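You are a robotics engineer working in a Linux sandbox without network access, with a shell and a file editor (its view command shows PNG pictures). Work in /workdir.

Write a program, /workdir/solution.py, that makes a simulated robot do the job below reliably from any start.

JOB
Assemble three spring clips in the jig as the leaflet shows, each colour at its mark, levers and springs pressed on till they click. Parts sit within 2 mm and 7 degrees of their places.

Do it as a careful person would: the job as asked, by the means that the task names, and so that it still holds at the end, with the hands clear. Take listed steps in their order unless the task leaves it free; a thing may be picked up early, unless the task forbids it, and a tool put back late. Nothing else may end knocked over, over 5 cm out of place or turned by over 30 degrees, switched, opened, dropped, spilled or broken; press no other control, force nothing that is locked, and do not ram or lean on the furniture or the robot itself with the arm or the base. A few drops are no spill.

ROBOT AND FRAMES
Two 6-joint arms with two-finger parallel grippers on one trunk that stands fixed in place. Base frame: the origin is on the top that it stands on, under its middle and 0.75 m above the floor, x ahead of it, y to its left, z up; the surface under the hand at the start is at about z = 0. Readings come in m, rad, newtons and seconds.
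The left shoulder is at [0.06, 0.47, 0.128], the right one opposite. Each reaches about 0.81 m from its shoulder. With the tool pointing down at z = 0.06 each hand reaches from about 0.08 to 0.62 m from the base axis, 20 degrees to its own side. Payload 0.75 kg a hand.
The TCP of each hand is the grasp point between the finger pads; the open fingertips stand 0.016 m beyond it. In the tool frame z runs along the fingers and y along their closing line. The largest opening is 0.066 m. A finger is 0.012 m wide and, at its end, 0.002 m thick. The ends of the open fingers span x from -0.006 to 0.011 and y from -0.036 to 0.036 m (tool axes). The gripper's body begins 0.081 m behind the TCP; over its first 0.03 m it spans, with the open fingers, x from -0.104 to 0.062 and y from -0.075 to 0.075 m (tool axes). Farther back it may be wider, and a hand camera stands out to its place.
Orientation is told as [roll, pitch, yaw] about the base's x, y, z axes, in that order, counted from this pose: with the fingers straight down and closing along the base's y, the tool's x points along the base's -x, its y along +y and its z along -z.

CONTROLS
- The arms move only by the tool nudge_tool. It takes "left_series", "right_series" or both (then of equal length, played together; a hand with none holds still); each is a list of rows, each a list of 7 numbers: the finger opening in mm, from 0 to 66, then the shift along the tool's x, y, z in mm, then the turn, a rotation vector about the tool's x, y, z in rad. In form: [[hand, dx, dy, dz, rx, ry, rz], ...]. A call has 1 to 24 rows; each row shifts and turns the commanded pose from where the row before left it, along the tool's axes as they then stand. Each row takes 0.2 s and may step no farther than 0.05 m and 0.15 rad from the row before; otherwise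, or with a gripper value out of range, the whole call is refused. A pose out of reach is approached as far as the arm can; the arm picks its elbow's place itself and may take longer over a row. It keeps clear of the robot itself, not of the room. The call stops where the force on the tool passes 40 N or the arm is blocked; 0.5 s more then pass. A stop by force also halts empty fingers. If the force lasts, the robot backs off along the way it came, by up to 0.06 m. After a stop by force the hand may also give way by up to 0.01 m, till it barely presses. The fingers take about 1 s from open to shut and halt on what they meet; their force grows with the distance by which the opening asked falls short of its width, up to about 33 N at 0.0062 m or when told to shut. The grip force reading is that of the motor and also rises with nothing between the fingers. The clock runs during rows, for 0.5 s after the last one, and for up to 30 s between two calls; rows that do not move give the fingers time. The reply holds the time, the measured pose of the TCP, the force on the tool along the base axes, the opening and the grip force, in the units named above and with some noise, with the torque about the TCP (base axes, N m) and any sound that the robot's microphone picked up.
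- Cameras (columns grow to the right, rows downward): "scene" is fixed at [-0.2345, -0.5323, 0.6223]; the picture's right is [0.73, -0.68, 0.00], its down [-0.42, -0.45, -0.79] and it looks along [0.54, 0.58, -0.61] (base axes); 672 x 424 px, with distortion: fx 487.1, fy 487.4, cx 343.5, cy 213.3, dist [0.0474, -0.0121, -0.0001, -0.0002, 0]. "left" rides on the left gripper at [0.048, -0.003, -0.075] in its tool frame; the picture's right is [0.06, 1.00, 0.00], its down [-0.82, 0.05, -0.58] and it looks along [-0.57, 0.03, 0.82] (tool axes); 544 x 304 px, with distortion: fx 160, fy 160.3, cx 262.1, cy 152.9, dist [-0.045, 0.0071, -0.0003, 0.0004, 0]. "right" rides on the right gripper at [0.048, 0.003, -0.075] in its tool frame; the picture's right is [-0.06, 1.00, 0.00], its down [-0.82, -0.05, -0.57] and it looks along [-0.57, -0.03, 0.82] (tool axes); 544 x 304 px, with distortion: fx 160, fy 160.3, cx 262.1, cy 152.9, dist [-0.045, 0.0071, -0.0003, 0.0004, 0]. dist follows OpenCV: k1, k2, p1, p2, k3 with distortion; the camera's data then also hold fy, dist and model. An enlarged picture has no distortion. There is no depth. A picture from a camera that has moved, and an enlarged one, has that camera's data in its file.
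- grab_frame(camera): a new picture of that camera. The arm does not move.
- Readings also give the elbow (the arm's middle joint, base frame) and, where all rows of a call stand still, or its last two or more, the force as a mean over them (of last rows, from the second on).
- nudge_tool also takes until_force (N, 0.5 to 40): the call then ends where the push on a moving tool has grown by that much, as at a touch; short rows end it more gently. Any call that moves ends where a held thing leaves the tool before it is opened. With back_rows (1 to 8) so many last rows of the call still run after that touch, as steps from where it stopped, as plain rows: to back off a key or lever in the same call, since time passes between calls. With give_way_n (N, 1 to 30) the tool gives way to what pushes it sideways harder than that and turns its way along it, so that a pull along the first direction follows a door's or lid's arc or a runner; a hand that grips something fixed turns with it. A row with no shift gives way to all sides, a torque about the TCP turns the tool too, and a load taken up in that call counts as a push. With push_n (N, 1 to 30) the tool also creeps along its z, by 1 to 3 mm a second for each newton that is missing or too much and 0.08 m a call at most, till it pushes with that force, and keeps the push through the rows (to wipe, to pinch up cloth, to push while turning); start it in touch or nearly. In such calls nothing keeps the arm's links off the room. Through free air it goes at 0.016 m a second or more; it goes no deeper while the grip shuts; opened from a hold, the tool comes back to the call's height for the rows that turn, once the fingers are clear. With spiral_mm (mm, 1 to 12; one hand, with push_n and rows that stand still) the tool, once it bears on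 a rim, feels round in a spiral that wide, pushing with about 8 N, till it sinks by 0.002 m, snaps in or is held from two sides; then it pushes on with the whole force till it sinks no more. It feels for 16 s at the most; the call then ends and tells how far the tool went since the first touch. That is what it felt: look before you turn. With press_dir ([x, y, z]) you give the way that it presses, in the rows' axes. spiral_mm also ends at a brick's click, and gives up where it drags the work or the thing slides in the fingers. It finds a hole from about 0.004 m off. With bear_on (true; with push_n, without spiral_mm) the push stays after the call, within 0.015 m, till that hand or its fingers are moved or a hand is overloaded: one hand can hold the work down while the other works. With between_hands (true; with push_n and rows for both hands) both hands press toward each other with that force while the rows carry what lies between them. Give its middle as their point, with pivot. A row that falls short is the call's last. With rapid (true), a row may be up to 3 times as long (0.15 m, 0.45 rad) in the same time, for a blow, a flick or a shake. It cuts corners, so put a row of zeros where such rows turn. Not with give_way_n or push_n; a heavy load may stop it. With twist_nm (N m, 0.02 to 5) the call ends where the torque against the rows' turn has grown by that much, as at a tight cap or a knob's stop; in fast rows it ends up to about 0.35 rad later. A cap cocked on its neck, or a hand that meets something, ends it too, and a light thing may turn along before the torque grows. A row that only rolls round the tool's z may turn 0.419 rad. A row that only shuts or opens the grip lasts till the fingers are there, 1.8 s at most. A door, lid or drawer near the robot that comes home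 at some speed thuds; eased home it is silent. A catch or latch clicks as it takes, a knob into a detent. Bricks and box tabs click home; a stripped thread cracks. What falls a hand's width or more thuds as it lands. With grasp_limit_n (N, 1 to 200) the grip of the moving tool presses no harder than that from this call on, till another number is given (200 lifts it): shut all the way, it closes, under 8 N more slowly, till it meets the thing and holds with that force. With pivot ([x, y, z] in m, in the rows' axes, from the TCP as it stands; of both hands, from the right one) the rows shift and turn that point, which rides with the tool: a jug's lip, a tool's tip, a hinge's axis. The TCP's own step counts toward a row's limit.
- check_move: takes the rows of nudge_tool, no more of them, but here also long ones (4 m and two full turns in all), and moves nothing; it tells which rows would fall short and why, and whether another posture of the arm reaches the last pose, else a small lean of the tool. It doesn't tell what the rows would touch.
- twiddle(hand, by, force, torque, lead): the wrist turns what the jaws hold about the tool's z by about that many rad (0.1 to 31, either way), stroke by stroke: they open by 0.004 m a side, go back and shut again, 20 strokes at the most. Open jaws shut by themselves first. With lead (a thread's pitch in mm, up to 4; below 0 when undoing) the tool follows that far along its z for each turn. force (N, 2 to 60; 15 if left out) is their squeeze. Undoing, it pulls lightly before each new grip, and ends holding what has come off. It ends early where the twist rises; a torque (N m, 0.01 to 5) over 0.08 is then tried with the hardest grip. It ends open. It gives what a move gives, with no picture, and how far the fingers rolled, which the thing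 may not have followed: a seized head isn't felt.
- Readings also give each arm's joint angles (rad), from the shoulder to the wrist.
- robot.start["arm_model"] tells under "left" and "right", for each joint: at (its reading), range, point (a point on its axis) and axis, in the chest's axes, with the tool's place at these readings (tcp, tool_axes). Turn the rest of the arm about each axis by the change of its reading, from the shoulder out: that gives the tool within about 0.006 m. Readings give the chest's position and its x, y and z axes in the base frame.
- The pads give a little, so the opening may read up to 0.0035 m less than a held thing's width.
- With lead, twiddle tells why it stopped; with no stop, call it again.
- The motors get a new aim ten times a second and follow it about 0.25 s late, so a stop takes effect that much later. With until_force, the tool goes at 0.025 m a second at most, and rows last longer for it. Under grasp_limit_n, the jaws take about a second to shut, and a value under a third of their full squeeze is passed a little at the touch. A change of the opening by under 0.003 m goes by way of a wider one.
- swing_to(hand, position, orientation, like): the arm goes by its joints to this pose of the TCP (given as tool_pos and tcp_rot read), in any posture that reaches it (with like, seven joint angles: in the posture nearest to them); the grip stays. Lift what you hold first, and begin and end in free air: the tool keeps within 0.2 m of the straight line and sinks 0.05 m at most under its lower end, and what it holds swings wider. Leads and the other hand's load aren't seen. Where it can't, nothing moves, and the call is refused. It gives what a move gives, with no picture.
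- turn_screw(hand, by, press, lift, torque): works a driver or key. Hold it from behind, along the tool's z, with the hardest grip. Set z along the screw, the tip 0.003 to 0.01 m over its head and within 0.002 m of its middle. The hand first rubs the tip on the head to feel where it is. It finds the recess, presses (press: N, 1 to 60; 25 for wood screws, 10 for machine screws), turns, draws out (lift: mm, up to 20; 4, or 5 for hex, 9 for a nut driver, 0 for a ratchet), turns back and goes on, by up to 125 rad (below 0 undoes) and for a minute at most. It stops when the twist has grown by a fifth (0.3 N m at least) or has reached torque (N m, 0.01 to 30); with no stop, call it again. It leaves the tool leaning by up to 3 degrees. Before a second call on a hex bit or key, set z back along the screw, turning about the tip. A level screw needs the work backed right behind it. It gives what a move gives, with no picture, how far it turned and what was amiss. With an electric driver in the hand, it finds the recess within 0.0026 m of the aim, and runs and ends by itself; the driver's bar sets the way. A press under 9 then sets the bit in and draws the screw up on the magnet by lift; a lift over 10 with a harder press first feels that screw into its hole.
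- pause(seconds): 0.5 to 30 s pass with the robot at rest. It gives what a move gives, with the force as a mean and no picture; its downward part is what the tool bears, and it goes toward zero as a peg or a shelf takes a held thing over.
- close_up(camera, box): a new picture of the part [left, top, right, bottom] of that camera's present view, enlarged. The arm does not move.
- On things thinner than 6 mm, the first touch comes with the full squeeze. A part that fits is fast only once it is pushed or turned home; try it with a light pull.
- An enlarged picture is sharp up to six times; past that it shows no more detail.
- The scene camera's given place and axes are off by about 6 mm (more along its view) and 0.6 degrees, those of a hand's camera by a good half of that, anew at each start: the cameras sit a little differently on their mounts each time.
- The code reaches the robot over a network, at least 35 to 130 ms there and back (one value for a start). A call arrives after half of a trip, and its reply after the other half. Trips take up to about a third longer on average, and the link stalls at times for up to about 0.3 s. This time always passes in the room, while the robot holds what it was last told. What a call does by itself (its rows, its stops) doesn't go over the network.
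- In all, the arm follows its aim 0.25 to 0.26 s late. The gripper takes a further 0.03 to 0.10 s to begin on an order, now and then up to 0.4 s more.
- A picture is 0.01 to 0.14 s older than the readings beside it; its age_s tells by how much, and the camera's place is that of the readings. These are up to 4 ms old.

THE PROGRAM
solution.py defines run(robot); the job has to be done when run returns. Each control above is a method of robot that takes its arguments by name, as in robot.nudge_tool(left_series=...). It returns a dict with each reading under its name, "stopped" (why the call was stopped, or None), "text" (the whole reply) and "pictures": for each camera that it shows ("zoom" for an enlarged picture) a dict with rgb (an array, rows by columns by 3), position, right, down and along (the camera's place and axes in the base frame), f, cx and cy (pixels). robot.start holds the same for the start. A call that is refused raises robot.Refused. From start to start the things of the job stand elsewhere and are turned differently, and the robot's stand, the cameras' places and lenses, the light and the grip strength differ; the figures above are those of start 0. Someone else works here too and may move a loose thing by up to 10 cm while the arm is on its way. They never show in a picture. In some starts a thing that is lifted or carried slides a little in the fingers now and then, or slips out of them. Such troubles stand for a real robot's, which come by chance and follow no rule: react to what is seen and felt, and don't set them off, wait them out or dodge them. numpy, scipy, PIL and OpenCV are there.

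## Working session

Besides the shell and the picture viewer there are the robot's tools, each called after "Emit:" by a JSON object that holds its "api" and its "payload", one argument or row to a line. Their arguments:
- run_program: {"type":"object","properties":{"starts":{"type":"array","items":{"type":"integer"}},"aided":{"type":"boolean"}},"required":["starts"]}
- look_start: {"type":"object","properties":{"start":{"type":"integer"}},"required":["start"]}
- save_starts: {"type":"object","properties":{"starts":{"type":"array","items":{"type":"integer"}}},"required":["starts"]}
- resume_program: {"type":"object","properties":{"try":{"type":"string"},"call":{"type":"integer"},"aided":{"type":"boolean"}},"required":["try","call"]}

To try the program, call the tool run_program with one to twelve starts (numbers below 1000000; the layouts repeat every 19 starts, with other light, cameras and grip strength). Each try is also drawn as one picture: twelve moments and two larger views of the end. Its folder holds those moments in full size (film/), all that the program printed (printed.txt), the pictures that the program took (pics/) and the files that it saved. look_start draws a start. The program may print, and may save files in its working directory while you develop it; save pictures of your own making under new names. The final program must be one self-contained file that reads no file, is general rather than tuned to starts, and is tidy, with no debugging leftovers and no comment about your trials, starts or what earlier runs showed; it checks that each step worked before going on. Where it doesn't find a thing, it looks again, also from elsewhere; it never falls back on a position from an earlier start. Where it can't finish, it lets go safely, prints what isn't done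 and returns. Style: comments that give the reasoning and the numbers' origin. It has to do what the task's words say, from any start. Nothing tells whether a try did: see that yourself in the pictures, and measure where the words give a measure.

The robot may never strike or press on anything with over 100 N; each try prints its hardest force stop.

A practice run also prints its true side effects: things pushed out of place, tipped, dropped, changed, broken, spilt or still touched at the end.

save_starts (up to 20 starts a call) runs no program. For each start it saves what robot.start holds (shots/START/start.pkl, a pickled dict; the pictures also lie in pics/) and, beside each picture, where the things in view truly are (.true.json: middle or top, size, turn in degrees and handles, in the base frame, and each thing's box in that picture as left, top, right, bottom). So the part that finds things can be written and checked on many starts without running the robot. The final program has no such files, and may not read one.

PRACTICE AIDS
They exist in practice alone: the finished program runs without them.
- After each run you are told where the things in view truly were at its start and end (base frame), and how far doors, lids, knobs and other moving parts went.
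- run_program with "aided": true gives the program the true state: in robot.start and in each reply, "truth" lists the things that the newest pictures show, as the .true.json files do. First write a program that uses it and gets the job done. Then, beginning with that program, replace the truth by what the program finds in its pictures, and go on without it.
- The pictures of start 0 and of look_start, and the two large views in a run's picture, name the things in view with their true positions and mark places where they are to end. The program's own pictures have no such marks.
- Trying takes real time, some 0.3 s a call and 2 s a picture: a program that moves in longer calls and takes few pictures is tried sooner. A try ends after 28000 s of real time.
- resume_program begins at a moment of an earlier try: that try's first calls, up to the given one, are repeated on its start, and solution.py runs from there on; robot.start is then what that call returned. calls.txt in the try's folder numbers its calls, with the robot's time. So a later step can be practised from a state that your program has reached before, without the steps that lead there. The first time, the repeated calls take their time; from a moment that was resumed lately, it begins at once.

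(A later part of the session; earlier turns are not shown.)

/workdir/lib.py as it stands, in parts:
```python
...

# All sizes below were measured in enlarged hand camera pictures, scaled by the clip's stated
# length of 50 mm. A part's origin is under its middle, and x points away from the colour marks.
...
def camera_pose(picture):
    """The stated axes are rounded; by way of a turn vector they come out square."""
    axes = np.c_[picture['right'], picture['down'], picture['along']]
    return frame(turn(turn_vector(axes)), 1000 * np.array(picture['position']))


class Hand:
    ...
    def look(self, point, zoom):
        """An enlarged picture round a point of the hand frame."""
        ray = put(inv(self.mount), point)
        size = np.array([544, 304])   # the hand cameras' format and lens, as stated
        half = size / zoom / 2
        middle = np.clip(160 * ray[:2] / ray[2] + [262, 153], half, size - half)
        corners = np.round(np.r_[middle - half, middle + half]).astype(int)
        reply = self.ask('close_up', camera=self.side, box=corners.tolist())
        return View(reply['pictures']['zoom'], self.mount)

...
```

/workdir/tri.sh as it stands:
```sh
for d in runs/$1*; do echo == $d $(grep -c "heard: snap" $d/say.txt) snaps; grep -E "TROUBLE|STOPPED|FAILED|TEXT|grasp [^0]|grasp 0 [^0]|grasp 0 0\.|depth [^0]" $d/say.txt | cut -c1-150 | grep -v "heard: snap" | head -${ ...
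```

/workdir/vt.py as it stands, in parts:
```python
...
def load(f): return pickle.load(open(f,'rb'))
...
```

Emit:
{"api": "run_program", "payload": {
  "starts": [200,201,202,203,204,205,206,207,208,209,210,211]
}}

```text
start 200: the program ran to its end; ended at 755 s after 566 calls; force stops 0; side effects: none; picture: runs/035_start200/film.png
truly, at the start (base frame, m): large clip base middle [0.314, 0.222, 0.021], turned -31.0 degrees; large clip base middle [0.287, 0.183, 0.021], turned 144.0 degrees; large clip base middle [0.265, 0.139, 0.021], turned -35.0 degrees; red clip lever middle [0.176, -0.3, 0.017], turned -14.0 degrees; large clip spring middle [0.401, 0.066, 0.006], turned 130.0 degrees; yellow clip lever middle [0.154, -0.344, 0.017], turned -8.0 degrees; large clip spring middle [0.213, -0.167, 0.006], turned 38.0 degrees; blue clip lever middle [0.175, -0.251, 0.017], turned 171.0 degrees; large clip spring middle [0.387, -0.204, 0.006], turned 149.0 degrees; ribbed parts board middle [0.289, 0.181, 0.008], turned -123.0 degrees; leaflet middle [0.596, 0.008, 0.133], turned -81.0 degrees; ribbed parts board middle [0.168, -0.298, 0.008], turned -101.0 degrees; brass thumb nut middle [0.295, 0.4, 0.009], turned 90.0 degrees; brass thumb nut middle [0.23, 0.4, 0.009], turned 90.0 degrees; thick black washer middle [0.46, 0.413, 0.016], turned -90.0 degrees; brass core insert middle [0.3, 0.475, 0.008], turned -80.0 degrees
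truly, at the end (base frame, m): large clip base middle [0.281, 0.012, 0.026], turned 0.0 degrees; large clip base middle [0.281, -0.05, 0.026], turned 0.0 degrees; large clip base middle [0.281, -0.112, 0.026], turned 0.0 degrees; red clip lever middle [0.276, 0.012, 0.027], turned 0.0 degrees; large clip spring middle [0.268, -0.05, 0.026], turned 0.0 degrees; yellow clip lever middle [0.277, -0.05, 0.027], turned 0.0 degrees; large clip spring middle [0.268, 0.012, 0.026], turned 0.0 degrees; blue clip lever middle [0.277, -0.112, 0.027], turned 0.0 degrees; large clip spring middle [0.268, -0.112, 0.026], turned 0.0 degrees; ribbed parts board middle [0.168, -0.298, 0.008], turned -101.0 degrees; brass thumb nut middle [0.23, 0.4, 0.009], turned 90.0 degrees; ribbed parts board middle [0.289, 0.181, 0.008], turned -123.0 degrees; brass thumb nut middle [0.295, 0.4, 0.009], turned 90.0 degrees; black core insert middle [0.23, 0.475, 0.008], turned -87.0 degrees; brass core insert middle [0.3, 0.475, 0.008], turned -80.0 degrees; brass core insert middle [0.23, 0.535, 0.008], turned -85.0 degrees
All three clips are assembled.

start 201: the program ran to its end; ended at 919 s after 671 calls; force stops 0; side effects: none; picture: runs/035_start201/film.png
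truly, at the start (base frame, m): large clip base middle [0.188, 0.22, 0.021], turned -23.0 degrees; large clip base middle [0.167, 0.177, 0.021], turned 152.0 degrees; large clip base middle [0.151, 0.13, 0.021], turned -27.0 degrees; red clip lever middle [0.216, -0.315, 0.017], turned 28.0 degrees; large clip spring middle [0.264, 0.14, 0.006], turned 74.0 degrees; yellow clip lever middle [0.23, -0.362, 0.017], turned 34.0 degrees; large clip spring middle [0.327, -0.061, 0.006], turned 136.0 degrees; large clip spring middle [0.17, -0.195, 0.006], turned -151.0 degrees; leaflet middle [0.521, 0.005, 0.133], turned -73.0 degrees; ribbed parts board middle [0.169, 0.175, 0.008], turned -115.0 degrees; ribbed parts board middle [0.209, -0.319, 0.008], turned -59.0 degrees; brass thumb nut middle [0.245, 0.4, 0.009], turned 90.0 degrees; brass thumb nut middle [0.18, 0.4, 0.009], turned 90.0 degrees; thick black washer middle [0.41, 0.413, 0.016], turned -90.0 degrees; copper sprue bush middle [0.41, 0.465, 0.019], turned -90.0 degrees; brass core insert middle [0.25, 0.475, 0.008], turned -80.0 degrees
truly, at the end (base frame, m): large clip base middle [0.231, 0.012, 0.026], turned 0.0 degrees; large clip base middle [0.231, -0.112, 0.026], turned 0.0 degrees; large clip base middle [0.046, 0.06, 0.006], turned 31.0 degrees; red clip lever middle [0.226, 0.012, 0.027], turned -1.0 degrees; large clip spring middle [0.218, 0.012, 0.026], turned 0.0 degrees; yellow clip lever middle [0.23, -0.362, 0.017], turned 34.0 degrees; large clip spring middle [0.327, -0.061, 0.006], turned 136.0 degrees; blue clip lever middle [0.227, -0.112, 0.027], turned 0.0 degrees; large clip spring middle [0.218, -0.112, 0.026], turned 180.0 degrees; ribbed parts board middle [0.209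, -0.319, 0.008], turned -59.0 degrees; brass thumb nut middle [0.245, 0.4, 0.009], turned 90.0 degrees; brass thumb nut middle [0.18, 0.4, 0.009], turned 90.0 degrees; ribbed parts board middle [0.169, 0.175, 0.008], turned -115.0 degrees; brass core insert middle [0.25, 0.475, 0.008], turned -80.0 degrees; black core insert middle [0.18, 0.475, 0.008], turned -87.0 degrees; thick black washer middle [0.41, 0.413, 0.016], turned -90.0 degrees
Not done: the base at the yellow mark (no base is to be seen); the yellow lever at the yellow mark (what it goes on is missing); the spring at the yellow mark (what it goes on is missing)

start 202: the program ran to its end; ended at 744 s after 565 calls; force stops 0; side effects: none; picture: runs/035_start202/film.png
truly, at the start (base frame, m): large clip base middle [0.22, 0.225, 0.021], turned -23.0 degrees; large clip base middle [0.199, 0.182, 0.021], turned 152.0 degrees; large clip base middle [0.184, 0.136, 0.021], turned -27.0 degrees; red clip lever middle [0.164, -0.302, 0.017], turned -36.0 degrees; large clip spring middle [0.364, 0.164, 0.006], turned -94.0 degrees; yellow clip lever middle [0.128, -0.335, 0.017], turned -30.0 degrees; large clip spring middle [0.409, -0.224, 0.006], turned 54.0 degrees; blue clip lever middle [0.182, -0.256, 0.017], turned 149.0 degrees; large clip spring middle [0.374, -0.287, 0.006], turned -117.0 degrees; ribbed parts board middle [0.201, 0.181, 0.008], turned -115.0 degrees; leaflet middle [0.561, -0.081, 0.133], turned -91.0 degrees; ribbed parts board middle [0.158, -0.297, 0.008], turned -123.0 degrees; brass thumb nut middle [0.295, 0.4, 0.009], turned 90.0 degrees; brass thumb nut middle [0.23, 0.4, 0.009], turned 90.0 degrees; thick black washer middle [0.46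, 0.413, 0.016], turned -90.0 degrees; brass core insert middle [0.3, 0.475, 0.008], turned -80.0 degrees
truly, at the end (base frame, m): large clip base middle [0.281, 0.012, 0.026], turned 0.0 degrees; large clip base middle [0.281, -0.113, 0.026], turned 0.0 degrees; large clip base middle [0.281, -0.05, 0.026], turned 0.0 degrees; red clip lever middle [0.277, 0.012, 0.027], turned 0.0 degrees; large clip spring middle [0.268, 0.012, 0.026], turned 0.0 degrees; yellow clip lever middle [0.277, -0.05, 0.027], turned -1.0 degrees; large clip spring middle [0.269, -0.05, 0.026], turned -179.0 degrees; blue clip lever middle [0.277, -0.113, 0.027], turned 0.0 degrees; large clip spring middle [0.268, -0.112, 0.026], turned -1.0 degrees; ribbed parts board middle [0.159, -0.297, 0.008], turned -123.0 degrees; ribbed parts board middle [0.201, 0.181, 0.008], turned -115.0 degrees; brass thumb nut middle [0.23, 0.4, 0.009], turned 90.0 degrees; brass thumb nut middle [0.295, 0.4, 0.009], turned 90.0 degrees; black core insert middle [0.23, 0.475, 0.008], turned -87.0 degrees; brass core insert middle [0.3, 0.475, 0.008], turned -80.0 degrees; brass core insert middle [0.23, 0.535, 0.008], turned -85.0 degrees
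All three clips are assembled.

start 203: the program ran to its end; ended at 675 s after 473 calls; force stops 0; side effects: none; picture: runs/035_start203/film.png
truly, at the start (base frame, m): large clip base middle [0.368, 0.296, 0.021], turned -13.0 degrees; large clip base middle [0.354, 0.251, 0.021], turned 162.0 degrees; large clip base middle [0.347, 0.202, 0.021], turned -17.0 degrees; red clip lever middle [0.309, -0.198, 0.017], turned 23.0 degrees; large clip spring middle [0.373, 0.007, 0.006], turned -98.0 degrees; yellow clip lever middle [0.318, -0.247, 0.017], turned 29.0 degrees; large clip spring middle [0.435, 0.003, 0.006], turned 33.0 degrees; blue clip lever middle [0.279, -0.159, 0.017], turned -152.0 degrees; large clip spring middle [0.394, -0.245, 0.006], turned 178.0 degrees; ribbed parts board middle [0.302, -0.202, 0.008], turned -64.0 degrees; ribbed parts board middle [0.357, 0.25, 0.008], turned -105.0 degrees; leaflet middle [0.602, 0.062, 0.133], turned -87.0 degrees; brass thumb nut middle [0.295, 0.5, 0.009], turned 90.0 degrees; brass thumb nut middle [0.23, 0.5, 0.009], turned 90.0 degrees
truly, at the end (base frame, m): large clip base middle [0.281, 0.051, 0.026], turned 0.0 degrees; large clip base middle [0.281, 0.113, 0.026], turned 0.0 degrees; large clip base middle [0.281, -0.012, 0.026], turned 0.0 degrees; red clip lever middle [0.276, 0.113, 0.027], turned 0.0 degrees; large clip spring middle [0.268, 0.113, 0.026], turned 0.0 degrees; yellow clip lever middle [0.277, 0.051, 0.027], turned 0.0 degrees; large clip spring middle [0.268, 0.051, 0.026], turned 180.0 degrees; blue clip lever middle [0.277, -0.012, 0.027], turned 0.0 degrees; large clip spring middle [0.268, -0.012, 0.026], turned -1.0 degrees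; ribbed parts board middle [0.302, -0.202, 0.008], turned -64.0 degrees; ribbed parts board middle [0.357, 0.25, 0.008], turned -105.0 degrees; brass thumb nut middle [0.23, 0.5, 0.009], turned 90.0 degrees; brass thumb nut middle [0.295, 0.5, 0.009], turned 90.0 degrees; black core insert middle [0.23, 0.575, 0.008], turned -87.0 degrees; brass core insert middle [0.3, 0.575, 0.008], turned -80.0 degrees; thick black washer middle [0.46, 0.513, 0.016], turned -90.0 degrees
All three clips are assembled.

start 204: the program ran to its end; ended at 790 s after 549 calls; force stops 0; side effects: none; picture: runs/035_start204/film.png
truly, at the start (base frame, m): large clip base middle [0.218, 0.261, 0.021], turned 16.0 degrees; large clip base middle [0.229, 0.214, 0.021], turned -169.0 degrees; large clip base middle [0.247, 0.169, 0.021], turned 12.0 degrees; red clip lever middle [0.158, -0.138, 0.017], turned 4.0 degrees; large clip spring middle [0.432, 0.055, 0.006], turned 24.0 degrees; yellow clip lever middle [0.151, -0.187, 0.017], turned 10.0 degrees; large clip spring middle [0.344, -0.127, 0.006], turned 141.0 degrees; blue clip lever middle [0.142, -0.092, 0.017], turned -171.0 degrees; large clip spring middle [0.431, -0.078, 0.006], turned 1.0 degrees; ribbed parts board middle [0.232, 0.214, 0.008], turned -76.0 degrees; ribbed parts board middle [0.15, -0.139, 0.008], turned -83.0 degrees; leaflet middle [0.592, -0.076, 0.133], turned -83.0 degrees; brass thumb nut middle [0.295, 0.45, 0.009], turned 90.0 degrees; brass thumb nut middle [0.23, 0.45, 0.009], turned 90.0 degrees; thick black washer middle [0.46, 0.463, 0.016], turned -90.0 degrees; copper sprue bush middle [0.46, 0.515, 0.019], turned -90.0 degrees
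truly, at the end (base frame, m): large clip base middle [0.281, 0.063, 0.026], turned 0.0 degrees; large clip base middle [0.281, 0.0, 0.026], turned 0.0 degrees; large clip base middle [0.281, -0.062, 0.026], turned 0.0 degrees; red clip lever middle [0.276, 0.063, 0.027], turned 0.0 degrees; large clip spring middle [0.268, 0.063, 0.026], turned 178.0 degrees; yellow clip lever middle [0.277, 0.0, 0.027], turned 0.0 degrees; large clip spring middle [0.268, -0.062, 0.026], turned 0.0 degrees; blue clip lever middle [0.277, -0.062, 0.027], turned 0.0 degrees; large clip spring middle [0.269, 0.0, 0.026], turned -180.0 degrees; ribbed parts board middle [0.232, 0.214, 0.008], turned -76.0 degrees; ribbed parts board middle [0.15, -0.139, 0.008], turned -83.0 degrees; brass thumb nut middle [0.23, 0.45, 0.009], turned 90.0 degrees; brass thumb nut middle [0.295, 0.45, 0.009], turned 90.0 degrees; black core insert middle [0.23, 0.525, 0.008], turned -87.0 degrees; brass core insert middle [0.3, 0.525, 0.008], turned -80.0 degrees; thick black washer middle [0.46, 0.463, 0.016], turned -90.0 degrees
All three clips are assembled.

start 205: the program ran to its end; ended at 745 s after 524 calls; force stops 0; side effects: none; picture: runs/035_start205/film.png
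truly, at the start (base frame, m): large clip base middle [0.135, 0.18, 0.021], turned 24.0 degrees; large clip base middle [0.152, 0.136, 0.021], turned -161.0 degrees; large clip base middle [0.176, 0.093, 0.021], turned 20.0 degrees; red clip lever middle [0.333, -0.301, 0.017], turned 26.0 degrees; large clip spring middle [0.37, -0.046, 0.006], turned -17.0 degrees; yellow clip lever middle [0.345, -0.349, 0.017], turned 32.0 degrees; large clip spring middle [0.407, -0.102, 0.006], turned -142.0 degrees; blue clip lever middle [0.301, -0.264, 0.017], turned -149.0 degrees; large clip spring middle [0.305, -0.193, 0.006], turned -143.0 degrees; ribbed parts board middle [0.154, 0.136, 0.008], turned -68.0 degrees; ribbed parts board middle [0.326, -0.305, 0.008], turned -61.0 degrees; leaflet middle [0.575, -0.083, 0.133], turned -90.0 degrees; brass thumb nut middle [0.295, 0.4, 0.009], turned 90.0 degrees; brass thumb nut middle [0.23, 0.4, 0.009], turned 90.0 degrees; thick black washer middle [0.46, 0.413, 0.016], turned -90.0 degrees; brass core insert middle [0.3, 0.475, 0.008], turned -80.0 degrees
truly, at the end (base frame, m): large clip base middle [0.281, -0.112, 0.026], turned 0.0 degrees; large clip base middle [0.281, -0.05, 0.026], turned 0.0 degrees; large clip base middle [0.281, 0.012, 0.026], turned 0.0 degrees; red clip lever middle [0.277, 0.012, 0.027], turned 0.0 degrees; large clip spring middle [0.268, 0.012, 0.026], turned 180.0 degrees; yellow clip lever middle [0.277, -0.05, 0.027], turned 0.0 degrees; large clip spring middle [0.268, -0.05, 0.026], turned 0.0 degrees; blue clip lever middle [0.277, -0.112, 0.027], turned 0.0 degrees; large clip spring middle [0.268, -0.112, 0.026], turned -180.0 degrees; ribbed parts board middle [0.326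, -0.305, 0.008], turned -61.0 degrees; brass thumb nut middle [0.23, 0.4, 0.009], turned 90.0 degrees; brass thumb nut middle [0.295, 0.4, 0.009], turned 90.0 degrees; ribbed parts board middle [0.154, 0.136, 0.008], turned -68.0 degrees; black core insert middle [0.23, 0.475, 0.008], turned -87.0 degrees; brass core insert middle [0.3, 0.475, 0.008], turned -80.0 degrees; brass core insert middle [0.23, 0.535, 0.008], turned -85.0 degrees
All three clips are assembled.

start 206: the program ran to its end; ended at 755 s after 528 calls; force stops 0; side effects: none; picture: runs/035_start206/film.png
truly, at the start (base frame, m): large clip base middle [0.201, 0.212, 0.021], turned -178.0 degrees; large clip base middle [0.212, 0.165, 0.021], turned 3.0 degrees; red clip lever middle [0.187, -0.306, 0.017], turned -1.0 degrees; large clip spring middle [0.361, -0.016, 0.006], turned -21.0 degrees; yellow clip lever middle [0.176, -0.354, 0.017], turned 5.0 degrees; large clip spring middle [0.292, -0.188, 0.006], turned 30.0 degrees; blue clip lever middle [0.175, -0.259, 0.017], turned -176.0 degrees; large clip spring middle [0.279, -0.273, 0.006], turned -157.0 degrees; ribbed parts board middle [0.204, 0.212, 0.008], turned -85.0 degrees; leaflet middle [0.572, -0.139, 0.133], turned -93.0 degrees; ribbed parts board middle [0.179, -0.306, 0.008], turned -88.0 degrees; brass thumb nut middle [0.295, 0.4, 0.009], turned 90.0 degrees; brass thumb nut middle [0.23, 0.4, 0.009], turned 90.0 degrees; thick black washer middle [0.46, 0.413, 0.016], turned -90.0 degrees; copper sprue bush middle [0.46, 0.465, 0.019], turned -90.0 degrees; brass core insert middle [0.3, 0.475, 0.008], turned -80.0 degrees
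truly, at the end (base frame, m): large clip base middle [0.281, 0.012, 0.026], turned 0.0 degrees; large clip base middle [0.281, -0.05, 0.026], turned 0.0 degrees; large clip base middle [0.281, -0.112, 0.026], turned 0.0 degrees; red clip lever middle [0.277, 0.012, 0.027], turned 0.0 degrees; large clip spring middle [0.268, 0.012, 0.026], turned 180.0 degrees; yellow clip lever middle [0.277, -0.05, 0.027], turned 0.0 degrees; large clip spring middle [0.268, -0.05, 0.026], turned 0.0 degrees; blue clip lever middle [0.277, -0.112, 0.027], turned 0.0 degrees; large clip spring middle [0.268, -0.112, 0.026], turned 180.0 degrees; ribbed parts board middle [0.179, -0.306, 0.008], turned -88.0 degrees; ribbed parts board middle [0.204, 0.212, 0.008], turned -85.0 degrees; brass thumb nut middle [0.23, 0.4, 0.009], turned 90.0 degrees; brass thumb nut middle [0.295, 0.4, 0.009], turned 90.0 degrees; black core insert middle [0.23, 0.475, 0.008], turned -87.0 degrees; brass core insert middle [0.3, 0.475, 0.008], turned -80.0 degrees; brass core insert middle [0.23, 0.535, 0.008], turned -85.0 degrees
All three clips are assembled.

start 207: the program ran to its end; ended at 691 s after 497 calls; force stops 0; side effects: none; picture: runs/035_start207/film.png
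truly, at the start (base frame, m): large clip base middle [0.3, 0.256, 0.021], turned -19.0 degrees; large clip base middle [0.282, 0.211, 0.021], turned 156.0 degrees; large clip base middle [0.27, 0.164, 0.021], turned -23.0 degrees; red clip lever middle [0.25, -0.294, 0.017], turned 35.0 degrees; large clip spring middle [0.377, 0.186, 0.006], turned 147.0 degrees; yellow clip lever middle [0.27, -0.34, 0.017], turned 41.0 degrees; large clip spring middle [0.29, -0.184, 0.006], turned 81.0 degrees; blue clip lever middle [0.213, -0.262, 0.017], turned -140.0 degrees; large clip spring middle [0.365, -0.224, 0.006], turned -92.0 degrees; leaflet middle [0.54, -0.15, 0.133], turned -90.0 degrees; ribbed parts board middle [0.284, 0.21, 0.008], turned -111.0 degrees; ribbed parts board middle [0.244, -0.299, 0.008], turned -52.0 degrees; brass thumb nut middle [0.295, 0.4, 0.009], turned 90.0 degrees; brass thumb nut middle [0.23, 0.4, 0.009], turned 90.0 degrees; thick black washer middle [0.46, 0.413, 0.016], turned -90.0 degrees; brass core insert middle [0.3, 0.475, 0.008], turned -80.0 degrees
truly, at the end (base frame, m): large clip base middle [0.281, -0.05, 0.026], turned 0.0 degrees; large clip base middle [0.282, 0.013, 0.026], turned 0.0 degrees; large clip base middle [0.281, -0.112, 0.026], turned 0.0 degrees; red clip lever middle [0.277, 0.013, 0.027], turned 0.0 degrees; large clip spring middle [0.269, 0.013, 0.026], turned 0.0 degrees; yellow clip lever middle [0.277, -0.05, 0.027], turned 0.0 degrees; large clip spring middle [0.268, -0.112, 0.026], turned 0.0 degrees; blue clip lever middle [0.277, -0.112, 0.027], turned 0.0 degrees; large clip spring middle [0.268, -0.05, 0.026], turned 0.0 degrees; ribbed parts board middle [0.244, -0.299,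 0.008], turned -52.0 degrees; ribbed parts board middle [0.284, 0.21, 0.008], turned -111.0 degrees; brass thumb nut middle [0.23, 0.4, 0.009], turned 90.0 degrees; brass thumb nut middle [0.295, 0.4, 0.009], turned 90.0 degrees; black core insert middle [0.23, 0.475, 0.008], turned -87.0 degrees; brass core insert middle [0.3, 0.475, 0.008], turned -80.0 degrees; brass core insert middle [0.23, 0.535, 0.008], turned -85.0 degrees
All three clips are assembled.

start 208: the program ran to its end; ended at 607 s after 456 calls; force stops 0; side effects: none; picture: runs/035_start208/film.png
truly, at the start (base frame, m): large clip base middle [0.321, 0.198, 0.021], turned 10.0 degrees; large clip base middle [0.327, 0.15, 0.021], turned -175.0 degrees; large clip base middle [0.339, 0.103, 0.021], turned 6.0 degrees; red clip lever middle [0.187, -0.271, 0.017], turned -14.0 degrees; large clip spring middle [0.185, 0.315, 0.006], turned 73.0 degrees; yellow clip lever middle [0.165, -0.316, 0.017], turned -8.0 degrees; large clip spring middle [0.386, -0.049, 0.006], turned 135.0 degrees; blue clip lever middle [0.187, -0.222, 0.017], turned 171.0 degrees; large clip spring middle [0.367, -0.099, 0.006], turned -98.0 degrees; leaflet middle [0.53, -0.071, 0.133], turned -93.0 degrees; ribbed parts board middle [0.329, 0.15, 0.008], turned -82.0 degrees; ribbed parts board middle [0.179, -0.27, 0.008], turned -101.0 degrees; brass thumb nut middle [0.245, 0.45, 0.009], turned 90.0 degrees; brass thumb nut middle [0.18, 0.45, 0.009], turned 90.0 degrees; thick black washer middle [0.41, 0.463, 0.016], turned -90.0 degrees; brass core insert middle [0.25, 0.525, 0.008], turned -80.0 degrees
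truly, at the end (base frame, m): large clip base middle [0.231, 0.062, 0.026], turned 0.0 degrees; large clip base middle [0.231, 0.0, 0.026], turned 0.0 degrees; large clip base middle [0.231, -0.062, 0.026], turned 0.0 degrees; red clip lever middle [0.227, 0.062, 0.027], turned 0.0 degrees; large clip spring middle [0.218, 0.0, 0.026], turned 1.0 degrees; yellow clip lever middle [0.226, 0.0, 0.027], turned 1.0 degrees; large clip spring middle [0.218, -0.062, 0.026], turned 0.0 degrees; blue clip lever middle [0.227, -0.062, 0.027], turned 1.0 degrees; large clip spring middle [0.218, 0.062, 0.026], turned -3.0 degrees; ribbed parts board middle [0.179, -0.27, 0.008], turned -101.0 degrees; brass thumb nut middle [0.18, 0.45, 0.009], turned 90.0 degrees; brass thumb nut middle [0.245, 0.45, 0.009], turned 90.0 degrees; ribbed parts board middle [0.329, 0.15, 0.008], turned -82.0 degrees; black core insert middle [0.18, 0.525, 0.008], turned -87.0 degrees; brass core insert middle [0.25, 0.525, 0.008], turned -80.0 degrees; steel locating ring middle [0.33, 0.55, 0.005], turned -90.0 degrees
All three clips are assembled.

start 209: the program ran to its end; ended at 551 s after 427 calls; force stops 0; side effects: none; picture: runs/035_start209/film.png
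truly, at the start (base frame, m): large clip base middle [0.254, 0.279, 0.021], turned -29.0 degrees; large clip base middle [0.228, 0.238, 0.021], turned 146.0 degrees; large clip base middle [0.208, 0.193, 0.021], turned -33.0 degrees; red clip lever middle [0.144, -0.248, 0.017], turned -9.0 degrees; large clip spring middle [0.357, 0.114, 0.006], turned -57.0 degrees; yellow clip lever middle [0.126, -0.295, 0.017], turned -3.0 degrees; large clip spring middle [0.386, -0.213, 0.006], turned -97.0 degrees; blue clip lever middle [0.139, -0.199, 0.017], turned 176.0 degrees; large clip spring middle [0.208, -0.186, 0.006], turned -153.0 degrees; leaflet middle [0.537, -0.09, 0.133], turned -89.0 degrees; ribbed parts board middle [0.23, 0.237, 0.008], turned -121.0 degrees; ribbed parts board middle [0.136, -0.247, 0.008], turned -96.0 degrees; brass thumb nut middle [0.245, 0.45, 0.009], turned 90.0 degrees; thick black washer middle [0.41, 0.463, 0.016], turned -90.0 degrees; brass thumb nut middle [0.18, 0.45, 0.009], turned 90.0 degrees; copper sprue bush middle [0.41, 0.515, 0.019], turned -90.0 degrees
truly, at the end (base frame, m): large clip base middle [0.231, 0.0, 0.026], turned 0.0 degrees; large clip base middle [0.231, -0.062, 0.026], turned 0.0 degrees; large clip base middle [0.231, 0.063, 0.026], turned 0.0 degrees; red clip lever middle [0.226, 0.063, 0.027], turned 0.0 degrees; large clip spring middle [0.218, 0.063, 0.026], turned -180.0 degrees; yellow clip lever middle [0.227, 0.0, 0.027], turned 0.0 degrees; large clip spring middle [0.218, -0.062, 0.026], turned 0.0 degrees; blue clip lever middle [0.227, -0.062, 0.027], turned 0.0 degrees; large clip spring middle [0.218, 0.0, 0.026], turned 180.0 degrees; ribbed parts board middle [0.23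, 0.237, 0.008], turned -121.0 degrees; ribbed parts board middle [0.136, -0.247, 0.008], turned -96.0 degrees; brass thumb nut middle [0.245, 0.45, 0.009], turned 90.0 degrees; brass thumb nut middle [0.18, 0.45, 0.009], turned 90.0 degrees; black core insert middle [0.18, 0.525, 0.008], turned -87.0 degrees; brass core insert middle [0.25, 0.525, 0.008], turned -80.0 degrees; thick black washer middle [0.41, 0.463, 0.016], turned -90.0 degrees
All three clips are assembled.

start 210: the program ran to its end; ended at 604 s after 442 calls; force stops 0; side effects: none; picture: runs/035_start210/film.png
truly, at the start (base frame, m): large clip base middle [0.201, 0.248, 0.021], turned 16.0 degrees; large clip base middle [0.212, 0.202, 0.021], turned -169.0 degrees; large clip base middle [0.23, 0.156, 0.021], turned 12.0 degrees; red clip lever middle [0.272, -0.264, 0.017], turned 32.0 degrees; large clip spring middle [0.355, 0.044, 0.006], turned 27.0 degrees; yellow clip lever middle [0.288, -0.311, 0.017], turned 38.0 degrees; large clip spring middle [0.401, -0.092, 0.006], turned -46.0 degrees; blue clip lever middle [0.236, -0.231, 0.017], turned -143.0 degrees; large clip spring middle [0.385, -0.288, 0.006], turned 24.0 degrees; ribbed parts board middle [0.214, 0.202, 0.008], turned -76.0 degrees; ribbed parts board middle [0.265, -0.269, 0.008], turned -55.0 degrees; leaflet middle [0.593, 0.027, 0.133], turned -90.0 degrees; brass thumb nut middle [0.295, 0.4, 0.009], turned 90.0 degrees; brass thumb nut middle [0.23, 0.4, 0.009], turned 90.0 degrees; thick black washer middle [0.46, 0.413, 0.016], turned -90.0 degrees; brass core insert middle [0.3, 0.475, 0.008], turned -80.0 degrees
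truly, at the end (base frame, m): large clip base middle [0.281, 0.012, 0.026], turned 0.0 degrees; large clip base middle [0.281, -0.051, 0.026], turned 0.0 degrees; large clip base middle [0.281, -0.113, 0.026], turned 0.0 degrees; red clip lever middle [0.277, 0.012, 0.027], turned 1.0 degrees; large clip spring middle [0.268, 0.012, 0.026], turned -179.0 degrees; yellow clip lever middle [0.277, -0.051, 0.027], turned 0.0 degrees; large clip spring middle [0.268, -0.112, 0.026], turned 180.0 degrees; blue clip lever middle [0.277, -0.113, 0.027], turned 0.0 degrees; large clip spring middle [0.268, -0.05, 0.026], turned 180.0 degrees; ribbed parts board middle [0.265, -0.269, 0.008], turned -55.0 degrees; ribbed parts board middle [0.214, 0.202, 0.008], turned -76.0 degrees; brass thumb nut middle [0.23, 0.4, 0.009], turned 90.0 degrees; brass thumb nut middle [0.295, 0.4, 0.009], turned 90.0 degrees; black core insert middle [0.23, 0.475, 0.008], turned -87.0 degrees; brass core insert middle [0.3, 0.475, 0.008], turned -80.0 degrees; brass core insert middle [0.23, 0.535, 0.008], turned -85.0 degrees
All three clips are assembled.

start 211: the program ran to its end; ended at 771 s after 538 calls; force stops 0; side effects: none; picture: runs/035_start211/film.png
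truly, at the start (base frame, m): large clip base middle [0.235, 0.231, 0.021], turned -30.0 degrees; large clip base middle [0.209, 0.191, 0.021], turned 145.0 degrees; large clip base middle [0.187, 0.147, 0.021], turned -34.0 degrees; red clip lever middle [0.352, -0.301, 0.017], turned 12.0 degrees; large clip spring middle [0.403, 0.188, 0.006], turned -98.0 degrees; yellow clip lever middle [0.352, -0.351, 0.017], turned 18.0 degrees; large clip spring middle [0.437, -0.091, 0.006], turned -18.0 degrees; blue clip lever middle [0.33, -0.257, 0.017], turned -163.0 degrees; ribbed parts board middle [0.21, 0.19, 0.008], turned -122.0 degrees; ribbed parts board middle [0.344, -0.303, 0.008], turned -75.0 degrees; leaflet middle [0.58, -0.036, 0.133], turned -90.0 degrees; brass thumb nut middle [0.295, 0.4, 0.009], turned 90.0 degrees; brass thumb nut middle [0.23, 0.4, 0.009], turned 90.0 degrees; thick black washer middle [0.46, 0.413, 0.016], turned -90.0 degrees; brass core insert middle [0.3, 0.475, 0.008], turned -80.0 degrees; black core insert middle [0.23, 0.475, 0.008], turned -87.0 degrees
truly, at the end (base frame, m): large clip base middle [0.281, 0.012, 0.026], turned 0.0 degrees; large clip base middle [0.281, -0.051, 0.026], turned 0.0 degrees; large clip base middle [0.281, -0.113, 0.026], turned 0.0 degrees; red clip lever middle [0.277, 0.012, 0.027], turned 1.0 degrees; large clip spring middle [0.268, 0.012, 0.026], turned 1.0 degrees; yellow clip lever middle [0.277, -0.051, 0.027], turned 0.0 degrees; large clip spring middle [0.268, -0.112, 0.026], turned 179.0 degrees; blue clip lever middle [0.276, -0.113, 0.027], turned 0.0 degrees; large clip spring middle [0.268, -0.05, 0.026], turned 1.0 degrees; ribbed parts board middle [0.21,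 0.19, 0.008], turned -122.0 degrees; brass thumb nut middle [0.23, 0.4, 0.009], turned 90.0 degrees; ribbed parts board middle [0.344, -0.303, 0.008], turned -75.0 degrees; brass thumb nut middle [0.295, 0.4, 0.009], turned 90.0 degrees; black core insert middle [0.23, 0.475, 0.008], turned -87.0 degrees; brass core insert middle [0.3, 0.475, 0.008], turned -80.0 degrees; brass core insert middle [0.23, 0.535, 0.008], turned -85.0 degrees
All three clips are assembled.
```

```bash
cd /workdir; bash tri.sh 035 10; grep -vE "^\[[0-9]+ [0-9]+s\]   (fit|jig)" runs/035_start201/say.txt | awk -F'[][ ]' '$2>=20 && $2<=420' | cut -c1-190 | head -120
```

```text
== runs/035_start200 6 snaps
[297 392s] grasp 1 0
[331 432s] TROUBLE the yellow lever has slid too far in the fingers
== runs/035_start201 4 snaps
[93 117s] TROUBLE the base is no longer where it was
[207 284s] TROUBLE no base is to be seen
[248 343s] TROUBLE no base is to be seen
[286 394s] TROUBLE no base is to be seen
[327 453s] TROUBLE no base is to be seen
[370 514s] TROUBLE no base is to be seen
[412 574s] TROUBLE no base is to be seen
[453 630s] TROUBLE no base is to be seen
== runs/035_start202 6 snaps
[322 422s] grasp 1 0
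== runs/035_start203 6 snaps
== runs/035_start204 6 snaps
== runs/035_start205 6 snaps
[104 143s] TROUBLE the base is no longer where it was
== runs/035_start206 6 snaps
[324 447s] grasp 0 0.20
== runs/035_start207 6 snaps
== runs/035_start208 6 snaps
[376 498s] grasp 0 0.10
== runs/035_start209 6 snaps
[43 57s] TROUBLE the base has slid too far in the fingers
== runs/035_start210 6 snaps
== runs/035_start211 6 snaps
[92 126s] TROUBLE the base is no longer where it was
[165 236s] TROUBLE the base has slid too far in the fingers
[463 659s] grasp 0 0.50
[29 42s] located base left [196. 208.] (188.08 212.91 14.32 | 0.0 0.0 -24.2)
[31 42s] grasp 0 0
[38 51s]   settle True 3 calls 5s [-1.5 -1.1 -9. ] -> [-0.68 -0.32 -0.36  1.94  5.08 -1.37]
[42 55s] held (4.91 0.00 -1.20 | 0.0 0.5 0.0) 21.80
[44 58s] part in seat (-1.57 2.55 20.08 | -0.1 0.1 -0.1)
[48 66s]   settle True 4 calls 8s [  1.6  -2.9 -11.6] -> [ 0.63 -0.22 -1.09  3.76 -1.43  2.14]
[49 66s] part in seat (-0.78 -0.09 9.58 | -0.1 -0.1 -0.2)
[52 70s]   settle True 3 calls 5s [ 0.9 -0.3 -3.1] -> [ 0.22 -0.78  0.73 -3.77  0.41 -0.79]
[54 71s] part in seat (-0.46 0.81 2.90 | 0.4 0.2 0.1)
[61 78s] base in seat (-0.17 0.02 -0.41 | -0.5 -0.4 -1.1)
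[61 78s] RESULT base 0 False (-0.17 62.02 0.00 | 0.0 0.0 -1.1)
[64 82s] located base left [154. 116.] (150.47 122.41 14.24 | 0.0 0.0 -28.1)
[66 82s] grasp 0 0
[73 92s]   settle True 3 calls 5s [ 0.3 -0.8 -9. ] -> [ 0.26 -0.54  0.01 -3.94 -0.66 -1.91]
[77 95s] held (5.41 0.00 -0.40 | 0.0 0.1 0.0) 21.80
[80 100s]   settle True 2 calls 2s [-1.9 -0.3 -7.4] -> [-1.12 -0.69 -0.28  0.76 -1.7  -1.11]
[89 115s] located base right [125.   0.] (126.99 9.54 0.37 | 0.0 0.0 1.8)
[91 115s] grasp 0 0
[93 117s] TROUBLE the base is no longer where it was
[99 125s] base in seat None
[108 140s] located base left [170. 185.] (165.55 169.51 14.29 | 0.0 0.0 150.5)
[110 140s] grasp 0 0
[123 165s]   settle True 6 calls 12s [-1.1  0.3 -7.6] -> [ 0.05  0.35 -0.35 -0.33 -2.5   3.11]
[127 169s] held (5.93 0.00 -1.19 | 0.0 0.1 0.0) 21.80
[131 181s]   settle True 2 calls 2s [-0.6 -0.2 -6.6] -> [ 0.31 -0.35  0.52  0.7  -2.04  1.23]
[139 195s] located base right [125.   0.] (125.99 9.92 0.62 | 0.0 0.0 1.9)
[141 195s] grasp 0 0
[147 201s]   settle True 2 calls 2s [ 0.6  0.6 -8.1] -> [ 0.52  0.45 -0.29  0.75 -0.81  0.08]
[151 204s] held (6.13 0.00 -1.47 | 0.0 0.1 0.0) 21.80
[153 207s] part in seat (-0.37 -1.12 22.19 | -0.2 0.2 0.0)
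[155 210s]   settle True 2 calls 3s [  0.5   1.4 -13.7] -> [ 0.29  1.42  1.29  2.99 -2.56 -2.21]
[156 210s] part in seat (-0.16 -1.13 7.35 | -0.1 -0.1 0.2)
[162 223s]   settle True 6 calls 13s [ 0.3  1.6 -0.8] -> [-0.08  0.83  0.26  0.28  2.11 -2.9 ]
[164 224s] part in seat (-0.31 -1.25 2.54 | -0.4 0.2 0.2)
[171 231s] base in seat (0.03 -0.43 -1.02 | 0.7 -0.2 -0.1)
[171 231s] RESULT base 2 False (0.03 -62.43 0.00 | 0.0 0.0 -0.1)
[176 241s]   not there: base left [171. 163.] None
[178 245s]   not there: base left [403.  88.] None
[194 268s]   not there: base left [384. 162.] None
[207 284s] TROUBLE no base is to be seen
[213 293s] base in seat None
[248 343s]   not there: base left [385. 160.] None
[248 343s] TROUBLE no base is to be seen
[254 352s] base in seat None
[286 394s] TROUBLE no base is to be seen
[292 403s] base in seat None
[314 437s]   not there: base left [382. 157.] None
[327 453s] TROUBLE no base is to be seen
[333 461s] base in seat None
[354 490s]   not there: base left [406.  89.] None
[370 514s]   not there: base left [384. 159.] None
[370 514s] TROUBLE no base is to be seen
[376 523s] base in seat None
[383 536s]   not there: base left [486. 501.] None
[412 574s]   not there: base left [404.  91.] None
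[412 574s] TROUBLE no base is to be seen
[418 582s] base in seat None
```

View /workdir/runs/035_start201/film.png

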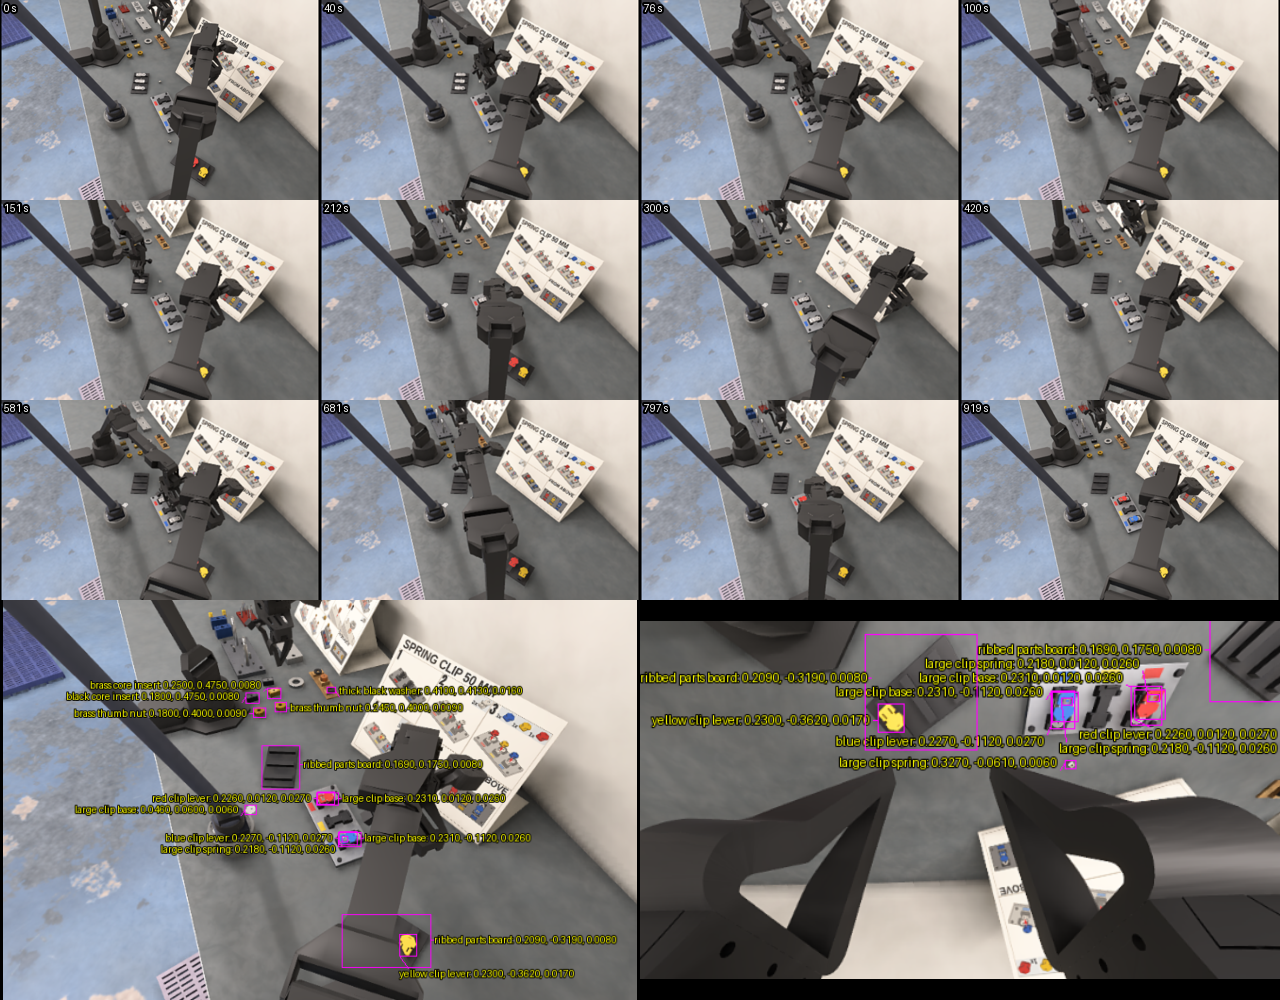

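```bash
cd /workdir; python3 - <<'EOF'
import pickle,numpy as np,cv2
L=pickle.load(open('runs/035_start201/log.pkl','rb'))
ims=[]
for i in list(range(88,107))+list(range(176,208)):
    n,kw,r=L[i]
    if n=='close_up':
        p=r['pictures']['zoom']; 
        print(i,kw,p['rgb'].shape,np.round(p['position'],3))
        if i in (90,93,101,103,105,106,180,182,184,187,188,189,190,191,192,193) or True:
            im=p['rgb'][:,:,::-1].copy(); cv2.putText(im,str(i),(5,20),0,0.7,(0,255,255),2); ims.append(cv2.resize(im,(544,304)))
ims=ims[:15]
while len(ims)%3: ims.append(np.zeros_like(ims[0]))
cv2.imwrite('v/m201.png',np.vstack([np.hstack(ims[i:i+3]) for i in range(0,len(ims),3)]))
EOF
ls runs/035_start201/film | head -20
```

```text
89 {'camera': 'right', 'box': [181, 47, 336, 134]} (307, 544, 3) [0.079 0.003 0.186]
90 {'camera': 'right', 'box': [116, 5, 419, 174]} (307, 544, 3) [0.079 0.003 0.186]
93 {'camera': 'right', 'box': [180, 73, 335, 160]} (307, 544, 3) [0.076 0.011 0.124]
96 {'camera': 'right', 'box': [121, 4, 393, 156]} (307, 544, 3) [ 0.187 -0.109  0.207]
99 {'camera': 'right', 'box': [168, 71, 349, 172]} (307, 544, 3) [ 0.18  -0.11   0.138]
101 {'camera': 'right', 'box': [123, 0, 395, 152]} (307, 544, 3) [ 0.116 -0.017  0.3  ]
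103 {'camera': 'right', 'box': [123, 0, 395, 152]} (307, 544, 3) [0.115 0.033 0.299]
176 {'camera': 'left', 'box': [186, 50, 341, 137]} (307, 544, 3) [0.122 0.163 0.186]
178 {'camera': 'left', 'box': [208, 87, 312, 146]} (307, 544, 3) [0.292 0.087 0.272]
180 {'camera': 'left', 'box': [127, 0, 399, 152]} (307, 544, 3) [0.095 0.07  0.323]
182 {'camera': 'left', 'box': [127, 0, 399, 152]} (307, 544, 3) [0.214 0.1   0.32 ]
184 {'camera': 'left', 'box': [127, 0, 399, 152]} (307, 544, 3) [0.27  0.12  0.306]
187 {'camera': 'right', 'box': [123, 0, 395, 152]} (307, 544, 3) [ 0.098 -0.068  0.32 ]
189 {'camera': 'right', 'box': [123, 0, 395, 152]} (307, 544, 3) [ 0.217 -0.097  0.32 ]
191 {'camera': 'right', 'box': [123, 0, 395, 152]} (307, 544, 3) [ 0.273 -0.118  0.308]
194 {'camera': 'left', 'box': [208, 85, 313, 143]} (307, 544, 3) [0.274 0.163 0.279]
196 {'camera': 'left', 'box': [127, 0, 399, 152]} (307, 544, 3) [0.112 0.19  0.321]
198 {'camera': 'left', 'box': [127, 0, 399, 152]} (307, 544, 3) [0.23  0.219 0.318]
200 {'camera': 'left', 'box': [127, 0, 399, 152]} (307, 544, 3) [0.284 0.238 0.301]
203 {'camera': 'right', 'box': [123, 0, 395, 152]} (307, 544, 3) [ 0.114 -0.188  0.323]
205 {'camera': 'right', 'box': [123, 0, 395, 152]} (307, 544, 3) [ 0.234 -0.216  0.322]
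207 {'camera': 'right', 'box': [123, 0, 395, 152]} (307, 544, 3) [ 0.288 -0.238  0.305]
00_0s.png
01_40s.png
02_76s.png
03_100s.png
04_151s.png
05_212s.png
06_300s.png
07_420s.png
08_581s.png
09_681s.png
10_797s.png
11_919s.png
```

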